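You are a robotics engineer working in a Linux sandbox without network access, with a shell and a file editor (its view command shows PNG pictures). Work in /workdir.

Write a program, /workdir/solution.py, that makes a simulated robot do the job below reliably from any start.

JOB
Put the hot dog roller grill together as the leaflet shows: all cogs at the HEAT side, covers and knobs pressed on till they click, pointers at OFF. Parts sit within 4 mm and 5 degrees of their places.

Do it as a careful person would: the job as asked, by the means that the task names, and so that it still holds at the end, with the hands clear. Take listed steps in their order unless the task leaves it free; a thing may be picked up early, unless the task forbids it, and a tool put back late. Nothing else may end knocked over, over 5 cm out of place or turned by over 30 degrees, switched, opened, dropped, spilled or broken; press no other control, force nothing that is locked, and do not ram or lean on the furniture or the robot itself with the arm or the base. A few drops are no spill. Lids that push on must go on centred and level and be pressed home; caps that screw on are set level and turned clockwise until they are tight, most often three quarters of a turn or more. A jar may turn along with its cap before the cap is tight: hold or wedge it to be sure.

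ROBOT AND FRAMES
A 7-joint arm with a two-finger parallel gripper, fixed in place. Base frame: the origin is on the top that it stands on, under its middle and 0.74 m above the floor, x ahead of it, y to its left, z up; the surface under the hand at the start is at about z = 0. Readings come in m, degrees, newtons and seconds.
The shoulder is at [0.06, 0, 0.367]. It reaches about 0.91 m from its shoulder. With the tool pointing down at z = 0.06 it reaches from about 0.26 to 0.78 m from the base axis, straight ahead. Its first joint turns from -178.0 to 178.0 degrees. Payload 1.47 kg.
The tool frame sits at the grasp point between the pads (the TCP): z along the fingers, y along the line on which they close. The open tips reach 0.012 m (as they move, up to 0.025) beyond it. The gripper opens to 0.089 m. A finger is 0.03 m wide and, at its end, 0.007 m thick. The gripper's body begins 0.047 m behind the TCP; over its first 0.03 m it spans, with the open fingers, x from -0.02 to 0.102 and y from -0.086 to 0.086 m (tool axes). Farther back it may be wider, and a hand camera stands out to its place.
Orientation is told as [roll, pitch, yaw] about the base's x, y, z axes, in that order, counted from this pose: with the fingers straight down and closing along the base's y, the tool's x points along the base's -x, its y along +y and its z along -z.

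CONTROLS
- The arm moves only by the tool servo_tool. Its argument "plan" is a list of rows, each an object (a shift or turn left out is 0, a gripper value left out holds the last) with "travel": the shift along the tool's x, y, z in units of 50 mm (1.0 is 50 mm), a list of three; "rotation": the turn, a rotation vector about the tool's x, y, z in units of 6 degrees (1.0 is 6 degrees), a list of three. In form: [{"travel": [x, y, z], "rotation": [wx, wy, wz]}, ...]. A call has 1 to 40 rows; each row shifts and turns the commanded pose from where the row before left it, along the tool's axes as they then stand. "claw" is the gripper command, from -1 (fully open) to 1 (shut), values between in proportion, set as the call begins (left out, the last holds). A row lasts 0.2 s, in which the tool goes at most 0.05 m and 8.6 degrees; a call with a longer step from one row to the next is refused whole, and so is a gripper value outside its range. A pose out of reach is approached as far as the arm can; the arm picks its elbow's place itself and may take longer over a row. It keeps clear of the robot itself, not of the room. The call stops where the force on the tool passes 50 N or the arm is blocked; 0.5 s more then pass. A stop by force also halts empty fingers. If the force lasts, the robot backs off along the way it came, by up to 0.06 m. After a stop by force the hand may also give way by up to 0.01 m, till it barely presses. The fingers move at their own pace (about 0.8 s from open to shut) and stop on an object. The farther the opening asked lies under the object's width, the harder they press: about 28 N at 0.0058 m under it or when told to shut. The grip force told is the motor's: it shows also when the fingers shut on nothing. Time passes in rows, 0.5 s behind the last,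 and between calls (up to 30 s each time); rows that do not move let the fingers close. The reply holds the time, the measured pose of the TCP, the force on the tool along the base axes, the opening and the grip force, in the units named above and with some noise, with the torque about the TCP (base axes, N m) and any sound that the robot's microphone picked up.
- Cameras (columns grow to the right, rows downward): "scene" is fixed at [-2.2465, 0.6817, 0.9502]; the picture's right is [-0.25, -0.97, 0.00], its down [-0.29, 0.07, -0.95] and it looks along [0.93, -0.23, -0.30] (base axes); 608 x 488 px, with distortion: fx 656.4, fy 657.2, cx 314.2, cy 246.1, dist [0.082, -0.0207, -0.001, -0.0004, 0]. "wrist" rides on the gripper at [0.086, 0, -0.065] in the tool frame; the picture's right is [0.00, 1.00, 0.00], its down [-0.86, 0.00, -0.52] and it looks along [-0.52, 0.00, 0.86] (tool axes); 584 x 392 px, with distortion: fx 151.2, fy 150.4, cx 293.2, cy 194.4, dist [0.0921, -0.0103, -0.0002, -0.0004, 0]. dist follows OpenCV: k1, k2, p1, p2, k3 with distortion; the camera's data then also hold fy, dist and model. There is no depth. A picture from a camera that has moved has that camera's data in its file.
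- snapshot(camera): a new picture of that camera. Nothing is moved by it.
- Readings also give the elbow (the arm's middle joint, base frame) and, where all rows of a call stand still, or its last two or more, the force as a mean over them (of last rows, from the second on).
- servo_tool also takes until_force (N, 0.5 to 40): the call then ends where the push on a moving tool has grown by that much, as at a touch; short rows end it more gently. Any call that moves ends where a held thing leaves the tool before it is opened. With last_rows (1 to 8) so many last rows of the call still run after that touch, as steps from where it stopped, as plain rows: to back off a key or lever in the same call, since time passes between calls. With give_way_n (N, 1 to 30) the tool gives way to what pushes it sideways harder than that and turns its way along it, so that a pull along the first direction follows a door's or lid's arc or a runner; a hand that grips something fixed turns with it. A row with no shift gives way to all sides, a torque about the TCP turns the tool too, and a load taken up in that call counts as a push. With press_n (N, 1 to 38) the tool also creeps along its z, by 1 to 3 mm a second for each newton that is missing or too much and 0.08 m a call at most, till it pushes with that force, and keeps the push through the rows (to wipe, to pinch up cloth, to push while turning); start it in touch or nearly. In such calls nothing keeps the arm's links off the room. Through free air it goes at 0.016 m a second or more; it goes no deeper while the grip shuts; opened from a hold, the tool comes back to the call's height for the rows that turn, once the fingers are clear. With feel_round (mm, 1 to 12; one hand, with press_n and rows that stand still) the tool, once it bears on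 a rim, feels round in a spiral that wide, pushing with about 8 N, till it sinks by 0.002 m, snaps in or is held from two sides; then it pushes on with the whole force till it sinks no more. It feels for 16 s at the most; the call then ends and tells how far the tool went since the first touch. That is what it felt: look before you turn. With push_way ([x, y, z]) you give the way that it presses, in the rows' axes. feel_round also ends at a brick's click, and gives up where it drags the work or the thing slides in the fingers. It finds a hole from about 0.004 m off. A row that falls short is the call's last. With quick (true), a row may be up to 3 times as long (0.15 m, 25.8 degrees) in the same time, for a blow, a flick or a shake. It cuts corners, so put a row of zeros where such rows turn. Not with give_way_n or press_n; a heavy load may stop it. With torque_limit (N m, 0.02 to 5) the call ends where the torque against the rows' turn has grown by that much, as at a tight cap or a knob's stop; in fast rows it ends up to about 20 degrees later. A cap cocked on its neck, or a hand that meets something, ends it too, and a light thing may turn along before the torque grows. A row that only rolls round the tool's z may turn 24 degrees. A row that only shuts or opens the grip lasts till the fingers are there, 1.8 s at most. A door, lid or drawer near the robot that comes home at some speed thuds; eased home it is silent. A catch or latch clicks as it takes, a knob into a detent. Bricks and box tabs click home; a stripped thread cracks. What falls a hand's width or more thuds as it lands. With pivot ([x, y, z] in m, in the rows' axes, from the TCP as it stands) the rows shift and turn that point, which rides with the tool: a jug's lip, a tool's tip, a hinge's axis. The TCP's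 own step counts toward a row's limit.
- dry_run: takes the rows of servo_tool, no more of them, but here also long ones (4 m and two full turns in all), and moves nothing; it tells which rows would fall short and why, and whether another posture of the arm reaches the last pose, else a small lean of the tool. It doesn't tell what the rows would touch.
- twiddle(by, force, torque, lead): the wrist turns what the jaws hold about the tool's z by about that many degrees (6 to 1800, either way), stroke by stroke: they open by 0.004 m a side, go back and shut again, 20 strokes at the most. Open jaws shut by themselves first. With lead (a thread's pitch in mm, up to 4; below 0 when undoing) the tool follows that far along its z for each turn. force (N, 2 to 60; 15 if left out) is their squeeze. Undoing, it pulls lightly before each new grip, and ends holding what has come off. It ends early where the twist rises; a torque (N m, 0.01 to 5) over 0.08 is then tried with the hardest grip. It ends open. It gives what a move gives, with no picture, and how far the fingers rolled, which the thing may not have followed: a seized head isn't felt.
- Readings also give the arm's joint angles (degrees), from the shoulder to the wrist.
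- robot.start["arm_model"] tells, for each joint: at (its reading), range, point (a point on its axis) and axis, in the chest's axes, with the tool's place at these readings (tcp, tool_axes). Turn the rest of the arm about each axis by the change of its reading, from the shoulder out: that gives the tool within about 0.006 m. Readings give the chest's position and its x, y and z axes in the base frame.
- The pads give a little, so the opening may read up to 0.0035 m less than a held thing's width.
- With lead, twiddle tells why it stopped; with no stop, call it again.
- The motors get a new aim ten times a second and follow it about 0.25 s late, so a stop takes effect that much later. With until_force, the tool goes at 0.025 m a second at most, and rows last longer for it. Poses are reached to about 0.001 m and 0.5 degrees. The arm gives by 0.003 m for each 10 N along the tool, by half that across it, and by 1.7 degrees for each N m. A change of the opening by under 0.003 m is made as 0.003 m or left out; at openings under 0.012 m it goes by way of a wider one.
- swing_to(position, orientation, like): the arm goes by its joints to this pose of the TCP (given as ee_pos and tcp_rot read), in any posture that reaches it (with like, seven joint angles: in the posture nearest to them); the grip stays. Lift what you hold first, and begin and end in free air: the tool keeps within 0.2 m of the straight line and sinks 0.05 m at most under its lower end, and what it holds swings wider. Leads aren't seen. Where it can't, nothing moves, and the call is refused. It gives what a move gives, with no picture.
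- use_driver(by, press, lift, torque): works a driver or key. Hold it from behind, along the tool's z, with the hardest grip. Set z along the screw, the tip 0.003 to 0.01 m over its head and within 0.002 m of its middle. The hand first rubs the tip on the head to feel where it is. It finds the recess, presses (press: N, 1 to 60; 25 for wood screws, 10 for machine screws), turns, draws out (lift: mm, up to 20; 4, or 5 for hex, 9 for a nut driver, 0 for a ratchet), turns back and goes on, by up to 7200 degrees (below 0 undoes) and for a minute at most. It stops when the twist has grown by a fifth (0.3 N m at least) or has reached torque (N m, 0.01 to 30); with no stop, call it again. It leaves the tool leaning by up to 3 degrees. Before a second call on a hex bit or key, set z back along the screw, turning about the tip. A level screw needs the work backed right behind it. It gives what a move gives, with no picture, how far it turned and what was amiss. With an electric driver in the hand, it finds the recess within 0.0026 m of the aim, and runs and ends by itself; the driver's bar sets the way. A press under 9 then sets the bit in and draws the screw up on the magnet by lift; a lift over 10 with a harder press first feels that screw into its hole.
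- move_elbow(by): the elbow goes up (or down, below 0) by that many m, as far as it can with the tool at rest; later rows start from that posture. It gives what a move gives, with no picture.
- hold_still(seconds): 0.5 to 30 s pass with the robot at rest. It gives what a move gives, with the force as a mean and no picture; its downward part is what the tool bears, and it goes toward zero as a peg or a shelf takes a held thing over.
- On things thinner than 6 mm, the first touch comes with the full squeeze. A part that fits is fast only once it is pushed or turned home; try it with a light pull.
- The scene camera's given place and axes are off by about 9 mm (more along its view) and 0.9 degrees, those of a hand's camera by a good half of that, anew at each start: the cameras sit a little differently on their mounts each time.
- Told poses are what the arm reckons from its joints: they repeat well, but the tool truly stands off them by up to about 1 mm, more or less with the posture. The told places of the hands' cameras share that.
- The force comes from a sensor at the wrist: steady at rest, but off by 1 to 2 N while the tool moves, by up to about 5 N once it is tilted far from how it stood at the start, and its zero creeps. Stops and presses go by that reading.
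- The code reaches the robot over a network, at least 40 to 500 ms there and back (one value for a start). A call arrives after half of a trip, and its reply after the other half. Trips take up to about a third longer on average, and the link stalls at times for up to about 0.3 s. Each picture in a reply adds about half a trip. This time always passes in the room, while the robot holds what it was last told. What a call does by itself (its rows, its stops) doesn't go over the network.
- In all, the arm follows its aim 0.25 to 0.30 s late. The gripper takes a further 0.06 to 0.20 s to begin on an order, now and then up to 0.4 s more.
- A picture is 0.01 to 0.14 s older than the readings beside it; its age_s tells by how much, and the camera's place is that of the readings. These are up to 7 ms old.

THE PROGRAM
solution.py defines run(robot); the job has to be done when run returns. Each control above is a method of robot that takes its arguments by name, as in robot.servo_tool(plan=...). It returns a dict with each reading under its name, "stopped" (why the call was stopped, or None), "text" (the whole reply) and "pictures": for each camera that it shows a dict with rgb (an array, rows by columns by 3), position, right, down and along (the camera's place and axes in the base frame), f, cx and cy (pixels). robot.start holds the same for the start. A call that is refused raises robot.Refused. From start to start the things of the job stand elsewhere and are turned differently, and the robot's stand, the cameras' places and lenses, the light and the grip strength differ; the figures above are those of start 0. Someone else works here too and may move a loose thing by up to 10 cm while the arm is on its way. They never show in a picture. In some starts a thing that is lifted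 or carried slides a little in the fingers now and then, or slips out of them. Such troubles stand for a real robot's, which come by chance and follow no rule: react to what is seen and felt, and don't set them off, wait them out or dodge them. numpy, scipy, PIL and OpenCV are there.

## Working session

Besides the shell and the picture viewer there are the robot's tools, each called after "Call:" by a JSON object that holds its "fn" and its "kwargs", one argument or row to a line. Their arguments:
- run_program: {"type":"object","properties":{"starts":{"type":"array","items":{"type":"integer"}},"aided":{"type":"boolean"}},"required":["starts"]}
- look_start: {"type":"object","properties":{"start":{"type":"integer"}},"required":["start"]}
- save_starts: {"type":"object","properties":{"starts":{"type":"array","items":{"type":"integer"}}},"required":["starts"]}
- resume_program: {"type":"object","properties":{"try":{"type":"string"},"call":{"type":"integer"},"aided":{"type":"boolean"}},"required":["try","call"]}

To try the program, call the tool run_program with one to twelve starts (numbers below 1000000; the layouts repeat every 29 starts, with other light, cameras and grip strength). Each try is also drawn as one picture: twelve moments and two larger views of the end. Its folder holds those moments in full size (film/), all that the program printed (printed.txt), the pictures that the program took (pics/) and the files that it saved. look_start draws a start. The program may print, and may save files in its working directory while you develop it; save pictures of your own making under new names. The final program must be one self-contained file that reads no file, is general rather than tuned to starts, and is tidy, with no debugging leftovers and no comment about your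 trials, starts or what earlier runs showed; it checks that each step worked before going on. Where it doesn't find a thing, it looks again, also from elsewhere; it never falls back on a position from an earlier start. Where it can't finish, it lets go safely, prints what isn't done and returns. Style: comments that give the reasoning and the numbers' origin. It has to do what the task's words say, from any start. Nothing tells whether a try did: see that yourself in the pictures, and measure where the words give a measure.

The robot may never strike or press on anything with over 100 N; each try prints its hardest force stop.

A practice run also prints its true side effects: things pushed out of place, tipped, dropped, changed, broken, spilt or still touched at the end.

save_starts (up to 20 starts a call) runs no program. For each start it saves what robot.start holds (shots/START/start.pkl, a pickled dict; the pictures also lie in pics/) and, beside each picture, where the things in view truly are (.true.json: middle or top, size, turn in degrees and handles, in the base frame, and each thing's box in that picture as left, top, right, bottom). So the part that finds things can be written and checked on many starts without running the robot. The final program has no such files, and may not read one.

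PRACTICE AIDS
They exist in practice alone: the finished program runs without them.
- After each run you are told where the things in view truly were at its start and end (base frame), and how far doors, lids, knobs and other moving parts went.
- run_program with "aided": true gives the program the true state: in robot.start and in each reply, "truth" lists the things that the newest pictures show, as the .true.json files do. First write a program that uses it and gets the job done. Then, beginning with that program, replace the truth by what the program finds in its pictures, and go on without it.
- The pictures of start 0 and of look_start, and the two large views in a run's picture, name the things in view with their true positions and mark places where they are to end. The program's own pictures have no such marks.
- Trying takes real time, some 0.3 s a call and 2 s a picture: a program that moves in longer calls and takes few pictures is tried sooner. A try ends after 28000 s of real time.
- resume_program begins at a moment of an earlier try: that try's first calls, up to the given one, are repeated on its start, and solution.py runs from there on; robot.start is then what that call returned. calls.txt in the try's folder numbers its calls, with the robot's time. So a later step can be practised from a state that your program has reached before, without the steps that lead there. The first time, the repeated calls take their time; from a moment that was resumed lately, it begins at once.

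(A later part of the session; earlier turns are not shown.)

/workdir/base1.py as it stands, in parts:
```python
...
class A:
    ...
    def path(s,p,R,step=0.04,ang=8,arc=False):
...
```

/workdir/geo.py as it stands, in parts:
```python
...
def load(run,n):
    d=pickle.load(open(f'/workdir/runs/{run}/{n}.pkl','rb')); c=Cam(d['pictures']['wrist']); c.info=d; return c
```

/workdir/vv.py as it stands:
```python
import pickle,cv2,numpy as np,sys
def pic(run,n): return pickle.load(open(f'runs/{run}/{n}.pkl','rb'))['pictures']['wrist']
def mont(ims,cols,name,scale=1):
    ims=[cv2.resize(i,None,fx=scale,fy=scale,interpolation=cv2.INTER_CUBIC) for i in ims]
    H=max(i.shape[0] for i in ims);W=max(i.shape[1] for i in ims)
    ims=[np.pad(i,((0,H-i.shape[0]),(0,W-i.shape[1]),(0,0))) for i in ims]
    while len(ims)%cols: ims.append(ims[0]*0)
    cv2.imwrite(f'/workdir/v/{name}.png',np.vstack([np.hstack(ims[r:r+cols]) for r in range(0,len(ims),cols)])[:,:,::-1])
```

```bash
cd /workdir; cut -c1-260 runs/*_start12/printed.txt; python3 -c "
from geo import *
from vv import mont
import glob,os
run=os.path.basename(glob.glob('runs/*_start12')[0])
mont([pickle.load(open(f,'rb'))['pictures']['scene']['rgb'] for f in sorted(glob.glob(f'runs/{run}/h?.pkl'))],3,'a')
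mont([load(run,f'p{i}').rgb[:300] for i in range(8)],2,'b',1.5)
"
```

```text
[-0.039646  0.552028  0.43945 ]
swing [0.2 0.4 0.4] [   0.    0. -110.] [ 71. -11.  -0. 116.   0.  74.   1.] 0.0 -> [0.2004, 0.4, 0.3995] [0.1, 0.1, -110.1] [70.1, -10.7, 0.6, 116.5, 0.0, 74.2, 0.7] None 3.5
swing [-0.068  0.609  0.362] [39. -0. 27.] [  95.    8.    6.  118.   29.   19. -130.] 0.0 -> [-0.0678, 0.6084, 0.3618] [39.2, -0.1, 26.7] [91.0, 7.6, 10.7, 117.9, 27.4, 18.4, -128.9] None 3.6
go [-0.0681  0.6085  0.362 ] [39.2 -0.  26.8] -> [-0.0677, 0.6085, 0.3623] [39.3, -0.1, 26.7] None [91.0, 7.6, 10.7, 117.9, 27.3, 18.4, -128.8] [-0.2, 0.0, -0.2] 0.0888
swing [-0.068  0.609  0.362] [  0.  39. -63.] [ 95.   8.   6. 118.  29.  19. -40.] 0.0 -> [-0.0679, 0.6087, 0.3619] [-0.2, 39.4, -63.5] [97.0, 7.6, 4.6, 117.7, 29.7, 18.7, -40.4] None 3.5
go [-0.0681  0.6085  0.362 ] [  0.   39.2 -63.2] -> [-0.0679, 0.6088, 0.3619] [-0.1, 39.4, -63.4] None [97.0, 7.6, 4.6, 117.7, 29.7, 18.7, -40.5] [0.0, 0.0, -0.2] 0.0888
swing [-0.068  0.609  0.362] [  0.  39. -63.] [ 95.   8.   6. 118.  29.  19. -40.] 0.0 -> [-0.0679, 0.6088, 0.3619] [-0.1, 39.4, -63.4] [97.0, 7.6, 4.6, 117.7, 29.7, 18.7, -40.5] None 1.8
go [-0.0681  0.6085  0.362 ] [  0.   39.2 -63.2] -> [-0.0679, 0.6082, 0.3622] [0.0, 39.0, -63.4] None [97.1, 7.5, 4.4, 117.6, 28.6, 19.1, -39.5] [0.4, 0.1, -0.4] 0.0312
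swing [-0.068  0.609  0.362] [  0.  39. -63.] [ 95.   8.   6. 118.  29.  19. -40.] 0.0 -> [-0.0679, 0.6082, 0.3622] [0.0, 39.0, -63.4] [97.1, 7.5, 4.4, 117.6, 28.6, 19.1, -39.5] None 1.9
go [-0.0681  0.6085  0.362 ] [  0.   39.2 -63.2] -> [-0.0685, 0.609, 0.3621] [0.0, 39.5, -63.4] None [97.0, 7.6, 4.7, 117.8, 29.6, 18.5, -40.4] [0.1, 0.1, -0.2] 0.0
swing [-0.068  0.609  0.362] [ -0. -39. 117.] [ 95.   8.   6. 118.  29.  19. 140.] 0.0 -> [-0.0683, 0.6083, 0.3615] [-0.1, -39.4, 116.7] [96.5, 7.5, 5.2, 117.9, 29.3, 18.4, 139.8] None 5.3
go [-0.0681  0.6085  0.362 ] [ -0.  -39.2 116.8] -> [-0.0683, 0.6086, 0.3619] [-0.1, -38.9, 116.8] None [96.6, 7.6, 4.9, 117.5, 28.2, 19.1, 140.8] [0.0, 0.0, -0.3] 0.0307
go [-0.0683  0.6086  0.3619] [-1.000e-01 -3.890e+01  1.168e+02] -> [-0.0681, 0.6086, 0.3629] [-0.1, -38.9, 116.8] None [96.7, 7.5, 4.9, 117.5, 28.0, 19.2, 140.9] [0.0, 0.1, -0.3] 0.0883
swing [0.2  0.35 0.35] [   0.    0. -110.] [ 68. -19.  -0. 132.  -0.  67.  -2.] 0.0 -> [0.1998, 0.35, 0.3496] [-0.1, 0.1, -109.8] [68.3, -18.8, -0.1, 132.2, 0.0, 66.5, -2.0] None 3.7
swing [0.38 0.   0.33] [  0.   0. 180.] [ -0. -30.  -0. 144.  -0.  66.  -0.] 0.0 -> [0.3802, -0.0001, 0.3305] [-0.2, 0.0, 179.9] [0.2, -29.8, -0.3, 144.1, 0.1, 65.7, -0.1] None 2.5
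swing [0.36 0.12 0.3 ] [   0.    0. -160.] [ 22. -27.  -0. 147.  -0.  60.   2.] 0.0 -> [0.3597, 0.1206, 0.2997] [0.0, -0.1, -160.0] [21.2, -27.4, 0.6, 147.5, 0.4, 60.0, 1.5] None 1.4
swing [0.36 0.12 0.2 ] [  0.   0. 110.] [ 22. -16.  -0. 157.  -0.  39.  92.] 0.0 -> [0.3599, 0.1205, 0.2002] [-0.1, -0.1, 109.8] [20.1, -16.0, 1.8, 156.7, 0.9, 39.1, 91.3] None 3.1
swing [0.36 0.12 0.2 ] [  0.   0. -70.] [ 22. -16.  -0. 157.  -0.  39. -88.] 0.0 -> [0.3601, 0.1202, 0.1999] [0.1, 0.0, -70.0] [23.2, -15.8, -1.5, 156.7, -0.7, 39.1, -87.7] None 4.9
swing [0.4  0.12 0.2 ] [ 0.  0. 50.] [ 19.  -8.  -0. 149.  -0.  39. 149.] 0.0 -> [0.3998, 0.1204, 0.2003] [-0.1, -0.2, 50.1] [16.7, -8.6, 2.9, 149.6, 0.7, 38.7, 148.9] None 6.2
swing [0.38 0.   0.25] [  0.   0. 180.] [ -0. -23.  -0. 153.  -0.  50.  -0.] 0.0 -> [0.3798, -0.0002, 0.2499] [-0.2, -0.1, -179.9] [0.7, -23.4, -0.9, 153.3, -0.1, 50.3, -0.1] None 4.4
swing [0.36 0.   0.3 ] [  0.   0. 180.] [ -0. -33.  -0. 151.  -0.  62.  -0.] 0.0 -> [0.3605, 0.0004, 0.3003] [0.0, 0.0, -179.9] [0.6, -32.6, -0.5, 151.1, -0.3, 61.5, 0.3] None 1.3
swing [0.34 0.   0.3 ] [  0.   0. 180.] [ -0. -38.  -0. 154.  -0.  63.  -0.] 0.0 -> [0.34, -0.0004, 0.2997] [0.0, -0.1, -180.0] [0.5, -37.5, -0.5, 154.2, -0.4, 63.3, 0.2] None 1.1
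swing [0.32 0.   0.3 ] [  0.   0. 180.] [ -0. -43.  -0. 157.  -0.  66.  -0.] 0.0 -> [0.3202, 0.0001, 0.3003] [0.0, 0.0, -179.9] [0.6, -42.6, -0.4, 157.0, -0.4, 65.6, 0.3] None 1.1
swing [0.3 0.  0.3] [  0.   0. 180.] [ -0. -48.  -0. 160.  -0.  68.  -0.] 0.0 -> [0.3001, -0.0002, 0.3002] [0.0, 0.0, -180.0] [0.5, -48.0, -0.5, 159.8, -0.4, 68.2, 0.3] None 1.1
swing [0.28 0.   0.3 ] [  0.   0. 180.] [ -0. -54.  -0. 162.  -0.  71.  -0.] 0.0 -> [0.2802, 0.0005, 0.3001] [0.0, 0.0, -179.9] [0.5, -53.7, -0.3, 162.3, -0.3, 71.4, 0.4] None 1.2
swing [0.38 0.   0.25] [  0.   0. 180.] [ -0. -23.  -0. 153.  -0.  50.  -0.] 0.0 -> [0.3805, -0.0, 0.2496] [0.0, -0.3, -180.0] [0.6, -23.1, -0.6, 153.0, -0.3, 50.4, 0.2] None 1.6
swing [0.36 0.   0.2 ] [  0.   0. 180.] [ -0. -21.  -0. 161.  -0.  40.  -0.] 0.0 -> [0.3598, 0.0003, 0.1997] [0.0, -0.2, -179.9] [0.6, -20.7, -0.6, 160.8, -0.3, 40.1, 0.2] None 1.2
swing [0.34 0.   0.2 ] [  0.   0. 180.] [ -0. -26.  -0. 165.  -0.  41.  -0.] 0.0 -> [0.3401, -0.0001, 0.2] [0.0, 0.0, -179.9] [0.5, -25.7, -0.6, 164.6, -0.4, 41.2, 0.2] None 1.1
swing [0.32 0.   0.2 ] [  0.   0. 180.] [ -0. -31.  -0. 168.  -0.  43.  -0.] 0.0 -> [0.3198, 0.0003, 0.1999] [0.0, -0.1, -179.9] [0.5, -30.9, -0.5, 168.1, -0.4, 42.9, 0.3] None 1.1
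swing [0.3 0.  0.2] [  0.   0. 180.] [ -0. -37.  -0. 172.  -0.  45.  -0.] 0.0 -> [0.2999, 0.0, 0.1999] [0.0, -0.1, -180.0] [0.4, -36.9, -0.5, 171.6, -0.5, 45.4, 0.3] None 1.1
swing [0.28 0.   0.2 ] [  0.   0. 180.] [ -0. -44.  -0. 175.  -0.  49.  -0.] 0.0 -> [0.2798, -0.0002, 0.1999] [0.0, 0.0, -179.9] [0.3, -43.6, -0.6, 175.0, -0.5, 48.6, 0.2] None 1.2
swing [0.38 0.   0.25] [  0.   0. 180.] [ -0. -23.  -0. 153.  -0.  50.  -0.] 0.0 -> [0.3804, 0.0, 0.2498] [0.0, -0.2, -179.9] [0.6, -23.1, -0.6, 153.0, -0.3, 50.4, 0.2] None 1.5
swing [0.36 0.   0.15] [  0.   0. 180.] [ -0. -11.  -0. 163.  -0.  28.  -0.] 0.0 -> [0.3601, -0.0002, 0.15] [0.0, -0.3, -179.9] [0.6, -10.6, -0.6, 163.0, -0.2, 27.9, 0.1] None 1.4
swing [0.34 0.   0.15] [  0.   0. 180.] [ -0. -15.  -0. 167.  -0.  28.  -0.] 0.0 -> [0.3398, 0.0002, 0.1496] [0.0, -0.1, -180.0] [0.5, -14.8, -0.6, 167.0, -0.3, 27.8, 0.2] None 1.2
swing [0.32 0.   0.15] [  0.   0. 180.] [ -0. -19.  -0. 171.  -0.  28.  -0.] 0.0 -> [0.32, 0.0002, 0.1497] [0.0, -0.1, -179.9] [0.5, -19.2, -0.6, 170.8, -0.4, 28.5, 0.2] None 1.1
swing [0.3  0.   0.15] [  0.   0. 180.] [ -0. -24.  -0. 175.  -0.  30.  -0.] 0.0 -> [0.2998, -0.0005, 0.1502] [0.0, 0.0, -179.9] [0.3, -24.5, -0.6, 174.6, -0.5, 29.9, 0.1] None 1.1
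swing [0.28 0.   0.15] [  0.   0. 180.] [ -0. -30.  -0. 178.  -0.  32.  -0.] 0.0 -> [0.2801, -0.0002, 0.15] [0.0, -0.1, -179.9] [0.3, -30.3, -0.5, 178.4, -0.5, 32.0, 0.2] None 1.2
swing [0.38 0.   0.25] [  0.   0. 180.] [ -0. -23.  -0. 153.  -0.  50.  -0.] 0.0 -> [0.3796, 0.0002, 0.2499] [0.0, -0.2, -179.9] [0.5, -23.4, -0.5, 153.2, -0.3, 50.4, 0.2] None 1.5
swing [ 0.33 -0.2   0.2 ] [  0.   0. 150.] [-37. -13.  -0. 154.  -0.  39.  -7.] 0.0 -> [0.3298, -0.2008, 0.1997] [-0.1, -0.2, 150.1] [-35.4, -12.9, -1.3, 154.0, -0.4, 39.1, -6.5] None 1.9
[{'name': 'roller grill', 'centre': [0.28, 0.117, 0.055], 'size': [0.27, 0.268, 0.109], 'yaw': -91.0, 'tilt': 0, 'foot_top_z': [0.0, 0.109]}, {'name': 'drip pan', 'centre': [0.2, -0.135, 0.009], 'size': [0.16, 0.16, 0.018], 'yaw': 97.0, 'tilt': 0, 'foot_top_z'
swing [ 0.28 -0.24  0.12] [  0.   0. 150.] [-47.   1.  -0. 159.   0.  21. -18.] 0.0 -> [0.2802, -0.2398, 0.12] [-0.1, -0.2, 150.2] [-39.6, 0.7, -7.8, 158.4, 0.4, 21.1, -17.9] None 2.2
go [ 0.28 -0.24  0.08] [ 0.  0. 90.] -> [0.2805, -0.2403, 0.0801] [0.0, 0.0, 89.9] None [-33.8, 10.5, -11.4, 157.7, 9.7, 12.2, 35.5] [0.3, 0.0, 0.1] 0.0883
go [ 0.28 -0.26  0.06] [  0.   0. 180.] -> [0.28, -0.2599, 0.0591] [0.3, 0.1, 179.8] None [-56.1, 16.8, 4.4, 154.4, -9.3, 8.6, -42.6] [0.3, 0.0, -0.1] 0.0883
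go [ 0.285 -0.297  0.05 ] [  0.   0. 180.] -> [0.2842, -0.297, 0.0506] [-0.2, -0.2, -179.7] None [-59.3, 21.8, 4.6, 147.4, -9.1, 11.1, -46.4] [0.3, -0.1, -0.2] 0.0883
go [ 0.285 -0.25   0.05 ] [ 0.  0. 90.] -> [0.2855, -0.2497, 0.0495] [-0.4, -0.1, 90.0] None [-35.1, 19.3, -7.8, 153.9, 23.3, 7.4, 24.3] [0.1, -0.1, 0.0] 0.0883
go [ 0.36 -0.16  0.06] [  0.   0. 180.] -> [0.3602, -0.1604, 0.0594] [0.3, -0.3, 179.7] None [-32.1, 16.7, 2.6, 154.2, -7.1, 9.2, -22.2] [0.3, -0.1, 0.0] 0.0883
go [ 0.36 -0.13  0.05] [ 0.  0. 73.] -> [0.3601, -0.13, 0.0496] [-0.3, -0.2, 73.4] None [-8.0, 18.7, -9.2, 155.4, 28.3, 6.6, 61.9] [0.2, -0.1, -0.1] 0.0883
go [ 0.36 -0.13  0.05] [   0.    0. -107.] -> [0.3602, -0.1293, 0.0489] [-0.1, 0.0, -107.2] None [-45.0, 19.5, 13.9, 154.4, -34.8, 8.2, -70.1] [0.2, 0.0, -0.2] 0.0883
go [ 0.29 -0.13  0.06] [ 0.  0. 30.] -> [0.2897, -0.131, 0.0612] [0.1, 0.0, 30.2] None [-1.3, 11.1, -16.8, 166.0, 42.6, 4.8, 89.5] [0.2, -0.1, 0.0] 0.0883
```

```bash
cd /workdir; ls; cat base1.py; cat geo.py; cat kin0.py; cat meas.py; cat vv.py; cat tab.py
```

```text
ba0.py
base0.py
base1.py
geo.py
h2.npy
k0.py
kin0.py
m2.py
meas.py
pics
runs
shots
solution.py
start0
tab.py
v
vv.py
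import numpy as np, time, pickle
from scipy.spatial.transform import Rotation as Rot
R0=np.diag([-1.,1.,-1.])
def rpy2R(r): return Rot.from_euler('xyz',r,degrees=True).as_matrix()@R0
def R2rpy(R): return Rot.from_matrix(R@R0).as_euler('xyz',degrees=True)
def Rz(a): return Rot.from_euler('z',a,degrees=True).as_matrix()
def wrap(a): return (a+180)%360-180
def tool(yaw,lean=(0,0)):
    # lean: degrees by which the fingers point toward +x, +y
    return Rot.from_rotvec([lean[1],-lean[0],0],degrees=True).as_matrix()@Rz(yaw)@R0
def split(R):
    z=R[:,2]; a=np.degrees(np.arccos(np.clip(-z[2],-1,1))); h=np.hypot(z[0],z[1])
    lean=z[:2]/max(h,1e-9)*a
    M=tool(0,lean).T@R
    return -np.degrees(np.arctan2(M[1,0],M[0,0])),lean
SH=np.array([0.06,0.0])
class A:
    def __init__(s,robot):
        s.r=robot; s.last=robot.start; s.n=0
    @property
    def p(s): return np.array(s.last['ee_pos'])
    @property
    def R(s): return rpy2R(s.last['tcp_rot'])
    def path(s,p,R,step=0.04,ang=8,arc=False):
        p0=s.p; y0,l0=split(s.R); y1,l1=split(R)
        a0=np.degrees(np.arctan2(*(p0[:2]-SH)[::-1])); a1=np.degrees(np.arctan2(*(p[:2]-SH)[::-1]))
        r0=np.linalg.norm(p0[:2]-SH); r1=np.linalg.norm(p[:2]-SH)
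        q7=s.last['joint angles'][6]
        w0=q7+wrap(a0-y0+180-q7); w1=wrap(a1-y1+180)
        dy=(a1-a0)-(w1-w0)
        L=np.linalg.norm(p-p0)*(1.3 if arc else 1)
        n=int(max(1,np.ceil(L/step),np.ceil((abs(dy)+np.linalg.norm(l1-l0))/ang)))
        out=[]
        for t in np.arange(1,n+1)/n:
            q=p0+(p-p0)*t
            if arc:
                a=np.radians(a0+(a1-a0)*t); q[:2]=SH+(r0+(r1-r0)*t)*np.array([np.cos(a),np.sin(a)])
            out.append((q,tool(y0+dy*t,l0+(l1-l0)*t)))
        return out
    def rows(s,path):
        p,R=s.p,s.R; out=[]
        for q,Q in path:
            out.append({'travel':list(map(float,R.T@(q-p)/0.05)),'rotation':list(map(float,Rot.from_matrix(R.T@Q).as_rotvec(degrees=True)/6))})
            p,R=q,Q
        return out
    def go(s,p,R,step=0.04,arc=False,rest=2,**k):
        p=np.array(p,float)
        rows=s.rows(s.path(p,R,step,arc=arc))+[{'travel':[0,0,0]}]*rest
        while rows:
            s.last=s.r.servo_tool(plan=rows[:40],**k); rows=rows[40:]
        print('go',p.round(4),R2rpy(R).round(1),'->',s.last['ee_pos'],s.last['tcp_rot'],s.last['stopped'],s.last['joint angles'],s.last['force'],s.last['finger_gap'])
        return s.last
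    def snap(s,name,cam='wrist'):
        r=s.r.snapshot(camera=cam)
        r['last']=s.last
        pickle.dump(r,open(name+'.pkl','wb'))
        return r
    def swing(s,p,R,ps=0):
        p=np.array(p,float)
        az=np.degrees(np.arctan2(*(p[:2]-SH)[::-1])); y,l=split(R)
        q,e=s.k.ik(p,R,np.array([az-ps,0,ps,130,0,40,wrap(az-y+180)]),pull=0.3)
        try:
            t0=s.last['time_s']
            r=s.r.swing_to(position=[float(x) for x in p],orientation=[float(x) for x in R2rpy(R)],like=[float(x) for x in q])
            s.last=r
            print('swing',np.round(p,3),R2rpy(R).round(0),np.round(q),round(e,4),'->',r['ee_pos'],r['tcp_rot'],r['joint angles'],r['stopped'],round(r['time_s']-t0,1))
            return r
        except s.r.Refused as e: print('refused',np.round(p,3),R2rpy(R).round(0),np.round(q),e)
    def hold(s,t=0.5):
        s.last=s.r.hold_still(seconds=t); return s.last
import numpy as np, cv2, pickle
from scipy.spatial.transform import Rotation as Rot
from scipy.ndimage import map_coordinates
def Rz(a): 
    c,s=np.cos(np.radians(a)),np.sin(np.radians(a)); return np.array([[c,-s,0],[s,c,0],[0,0,1.]])
class Cam:
    def __init__(s,p):
        s.rgb=p['rgb']; s.c0=np.array(p['position'],float)
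        M=np.array([p['right'],p['down'],p['along']],float).T
        u,_,vt=np.linalg.svd(M); s.R0=u@vt
        s.f=np.array([p['f'],p['fy']]); s.pp=np.array([p['cx'],p['cy']]); s.d=np.array(p['dist'],float)
        s.set(np.zeros(6))
    def set(s,h):
        s.c=s.c0+s.R0@h[:3]; s.R=s.R0@Rot.from_rotvec(h[3:6]).as_matrix()
    def proj(s,P):
        q=(P-s.c)@s.R; z=np.maximum(q[...,2],1e-4)
        x,y=q[...,0]/z,q[...,1]/z; r2=x*x+y*y; k1,k2,p1,p2,_=s.d
        g=1+k1*r2+k2*r2*r2
        u=np.stack([x*g+2*p1*x*y+p2*(r2+2*x*x),y*g+p1*(r2+2*y*y)+2*p2*x*y],-1)*s.f+s.pp
        u[r2>5]=-1000
        return u
    def ray(s,uv):
        uv=np.asarray(uv,float).reshape(-1,1,2)
        K=np.array([[s.f[0],0,s.pp[0]],[0,s.f[1],s.pp[1]],[0,0,1]])
        xy=cv2.undistortPointsIter(uv,K,s.d,None,None,(cv2.TERM_CRITERIA_COUNT,30,0)).reshape(-1,2)
        d=np.c_[xy,np.ones(len(xy))]@s.R.T
        return d/np.linalg.norm(d,axis=1)[:,None]
    def ortho(s,O,ex,ey,w,h,res):
        a=(np.arange(int(w/res))+.5)*res; b=(np.arange(int(h/res))+.5)*res
        P=O+a[None,:,None]*ex+b[:,None,None]*ey
        u=s.proj(P).astype(np.float32)
        return cv2.remap(s.rgb,u[...,0],u[...,1],cv2.INTER_CUBIC)
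def load(run,n):
    d=pickle.load(open(f'/workdir/runs/{run}/{n}.pkl','rb')); c=Cam(d['pictures']['wrist']); c.info=d; return c
class Kin:
    def __init__(s,start):
        m=start['arm_model']
        C=np.array(start['chest axes']).T; c=np.array(start['chest position'])
        s.at=np.array(m['at']); s.lim=np.array(m['range'])
        s.pt=np.array(m['point'])@C.T+c; s.ax=np.array(m['axis'])@C.T; s.ax/=np.linalg.norm(s.ax,axis=1)[:,None]
        s.tcp=C@m['tcp']+c; s.Rt=C@np.array(m['tool_axes']).T
        s.K=np.array([np.cross(np.eye(3),a) for a in s.ax]); s.K2=s.K@s.K
    def fk(s,q):
        d=np.radians(np.asarray(q)-s.at); R=np.eye(3); t=np.zeros(3); P=np.zeros((7,3)); Ax=np.zeros((7,3))
        Rs=np.eye(3)+np.sin(d)[:,None,None]*s.K+(1-np.cos(d))[:,None,None]*s.K2
        for i in range(7):
            P[i]=R@s.pt[i]+t; Ax[i]=R@s.ax[i]
            R=R@Rs[i]; t=P[i]-R@s.pt[i]
        return R@s.tcp+t,R@s.Rt,P,Ax
    def ik(s,p,R,seed,pull=0.3,n=60):
        q=np.array(seed,float)
        for i in range(n):
            a,B,P,Ax=s.fk(q)
            e=np.r_[p-a,0.3*Rot.from_matrix(R@B.T).as_rotvec()]
            J=np.vstack([np.cross(Ax,a-P).T,0.3*Ax.T])
            Ji=J.T@np.linalg.inv(J@J.T+1e-5*np.eye(6))
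            dq=np.degrees(Ji@e)
            if i<n-10: dq+=pull*(np.eye(7)-Ji@J)@(seed-q)
            q=np.clip(q+dq*min(1,15/np.abs(dq).max()),s.lim[:,0]+2,s.lim[:,1]-2)
        return q,np.linalg.norm(e)
from geo import *
from vv import mont
cams=[load('006_start2',f'g{n:02d}') for n in range(30)]
h=np.load('h2.npy')
for c in cams: c.set(h)
G=np.array([0.45,-0.018,0]); RG=Rz(-50+0.25); G=G+RG@[0.0005,0,0]
def grid(c,O,ex,ey,w,hh,res,lab,step=10,G=G,RG=RG):
    O=np.array(O,float)/1000; ex=np.array(ex,float); ey=np.array(ey,float)
    im=c.ortho(G+RG@O,RG@ex,RG@ey,w/1000,hh/1000,res/1000).copy(); ov=im.copy()
    a0=O@np.abs(ex)*1000; b0=O@np.abs(ey)*1000; sa=ex.sum(); sb=ey.sum()
    for v in range(-300,300,step):
        x=int((v-a0)*sa/res); y=int((v-b0)*sb/res)
        if 0<=x<im.shape[1]: cv2.line(ov,(x,0),(x,9999),(0,255,255),1); cv2.putText(im,str(v),(x+1,10),0,0.33,(0,255,255));cv2.putText(ov,str(v),(x+1,10),0,0.33,(0,255,255))
        if 0<=y<im.shape[0]: cv2.line(ov,(0,y),(9999,y),(0,255,255),1); cv2.putText(im,str(v),(0,y-1),0,0.33,(0,255,255));cv2.putText(ov,str(v),(0,y-1),0,0.33,(0,255,255))
    im=cv2.addWeighted(im,0.72,ov,0.28,0); cv2.putText(im,lab,(30,28),0,0.5,(255,255,0))
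    return im
if __name__=='__main__':
    mont([grid(cams[i],[x,145,z],[1,0,0],[0,-1,0],60,230,0.2,f'{i} z{z}') for i,x,z in [(11,-150,97),(10,-150,97),(0,-150,97),(17,90,97),(16,90,97),(18,90,97)]],6,'a')
    mont([grid(cams[i],[x,-80,115],[0,1,0],[0,0,-1],230,75,0.15,f'{i} x{x}') for i,x in [(20,-107),(12,107),(23,107),(13,-107)]],1,'b')
import pickle,cv2,numpy as np,sys
def pic(run,n): return pickle.load(open(f'runs/{run}/{n}.pkl','rb'))['pictures']['wrist']
def mont(ims,cols,name,scale=1):
    ims=[cv2.resize(i,None,fx=scale,fy=scale,interpolation=cv2.INTER_CUBIC) for i in ims]
    H=max(i.shape[0] for i in ims);W=max(i.shape[1] for i in ims)
    ims=[np.pad(i,((0,H-i.shape[0]),(0,W-i.shape[1]),(0,0))) for i in ims]
    while len(ims)%cols: ims.append(ims[0]*0)
    cv2.imwrite(f'/workdir/v/{name}.png',np.vstack([np.hstack(ims[r:r+cols]) for r in range(0,len(ims),cols)])[:,:,::-1])
import json,pickle,numpy as np
from scipy.spatial.transform import Rotation as Ro
def things(i):
    out=[]
    for c in ['scene','wrist']:
        for t in json.load(open(f'shots/{i}/pics/000_{c}.true.json'))['things']:
            if not any(o['name']==t['name'] and o['centre']==t['centre'] for o in out): out.append(t)
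    return out
if __name__=='__main__':
  for i in list(range(32))+[58,59,60]:
    d=pickle.load(open(f'shots/{i}/start.pkl','rb'))
    w=d['pictures']['wrist']
    A=np.array(d['arm_model']['tool_axes']).T
    off=A.T@(w['position']-np.array(d['ee_pos']))
    print(i,'cam',off.round(4),(A.T@w['along']).round(3),(A.T@w['right']).round(3),w['f'],w['cx'],w['cy'],w['dist'])
    s=''
    for t in things(i):
        s+=f"  {t['name'][:9]}{t['centre'][:2]}y{t['yaw']:.0f}"
        if t['name'] not in ('roller','roller grill','drip pan','bearing cover','control knob','grill leaflet','drying cradle'): print('!!',t)
    print(s)
```

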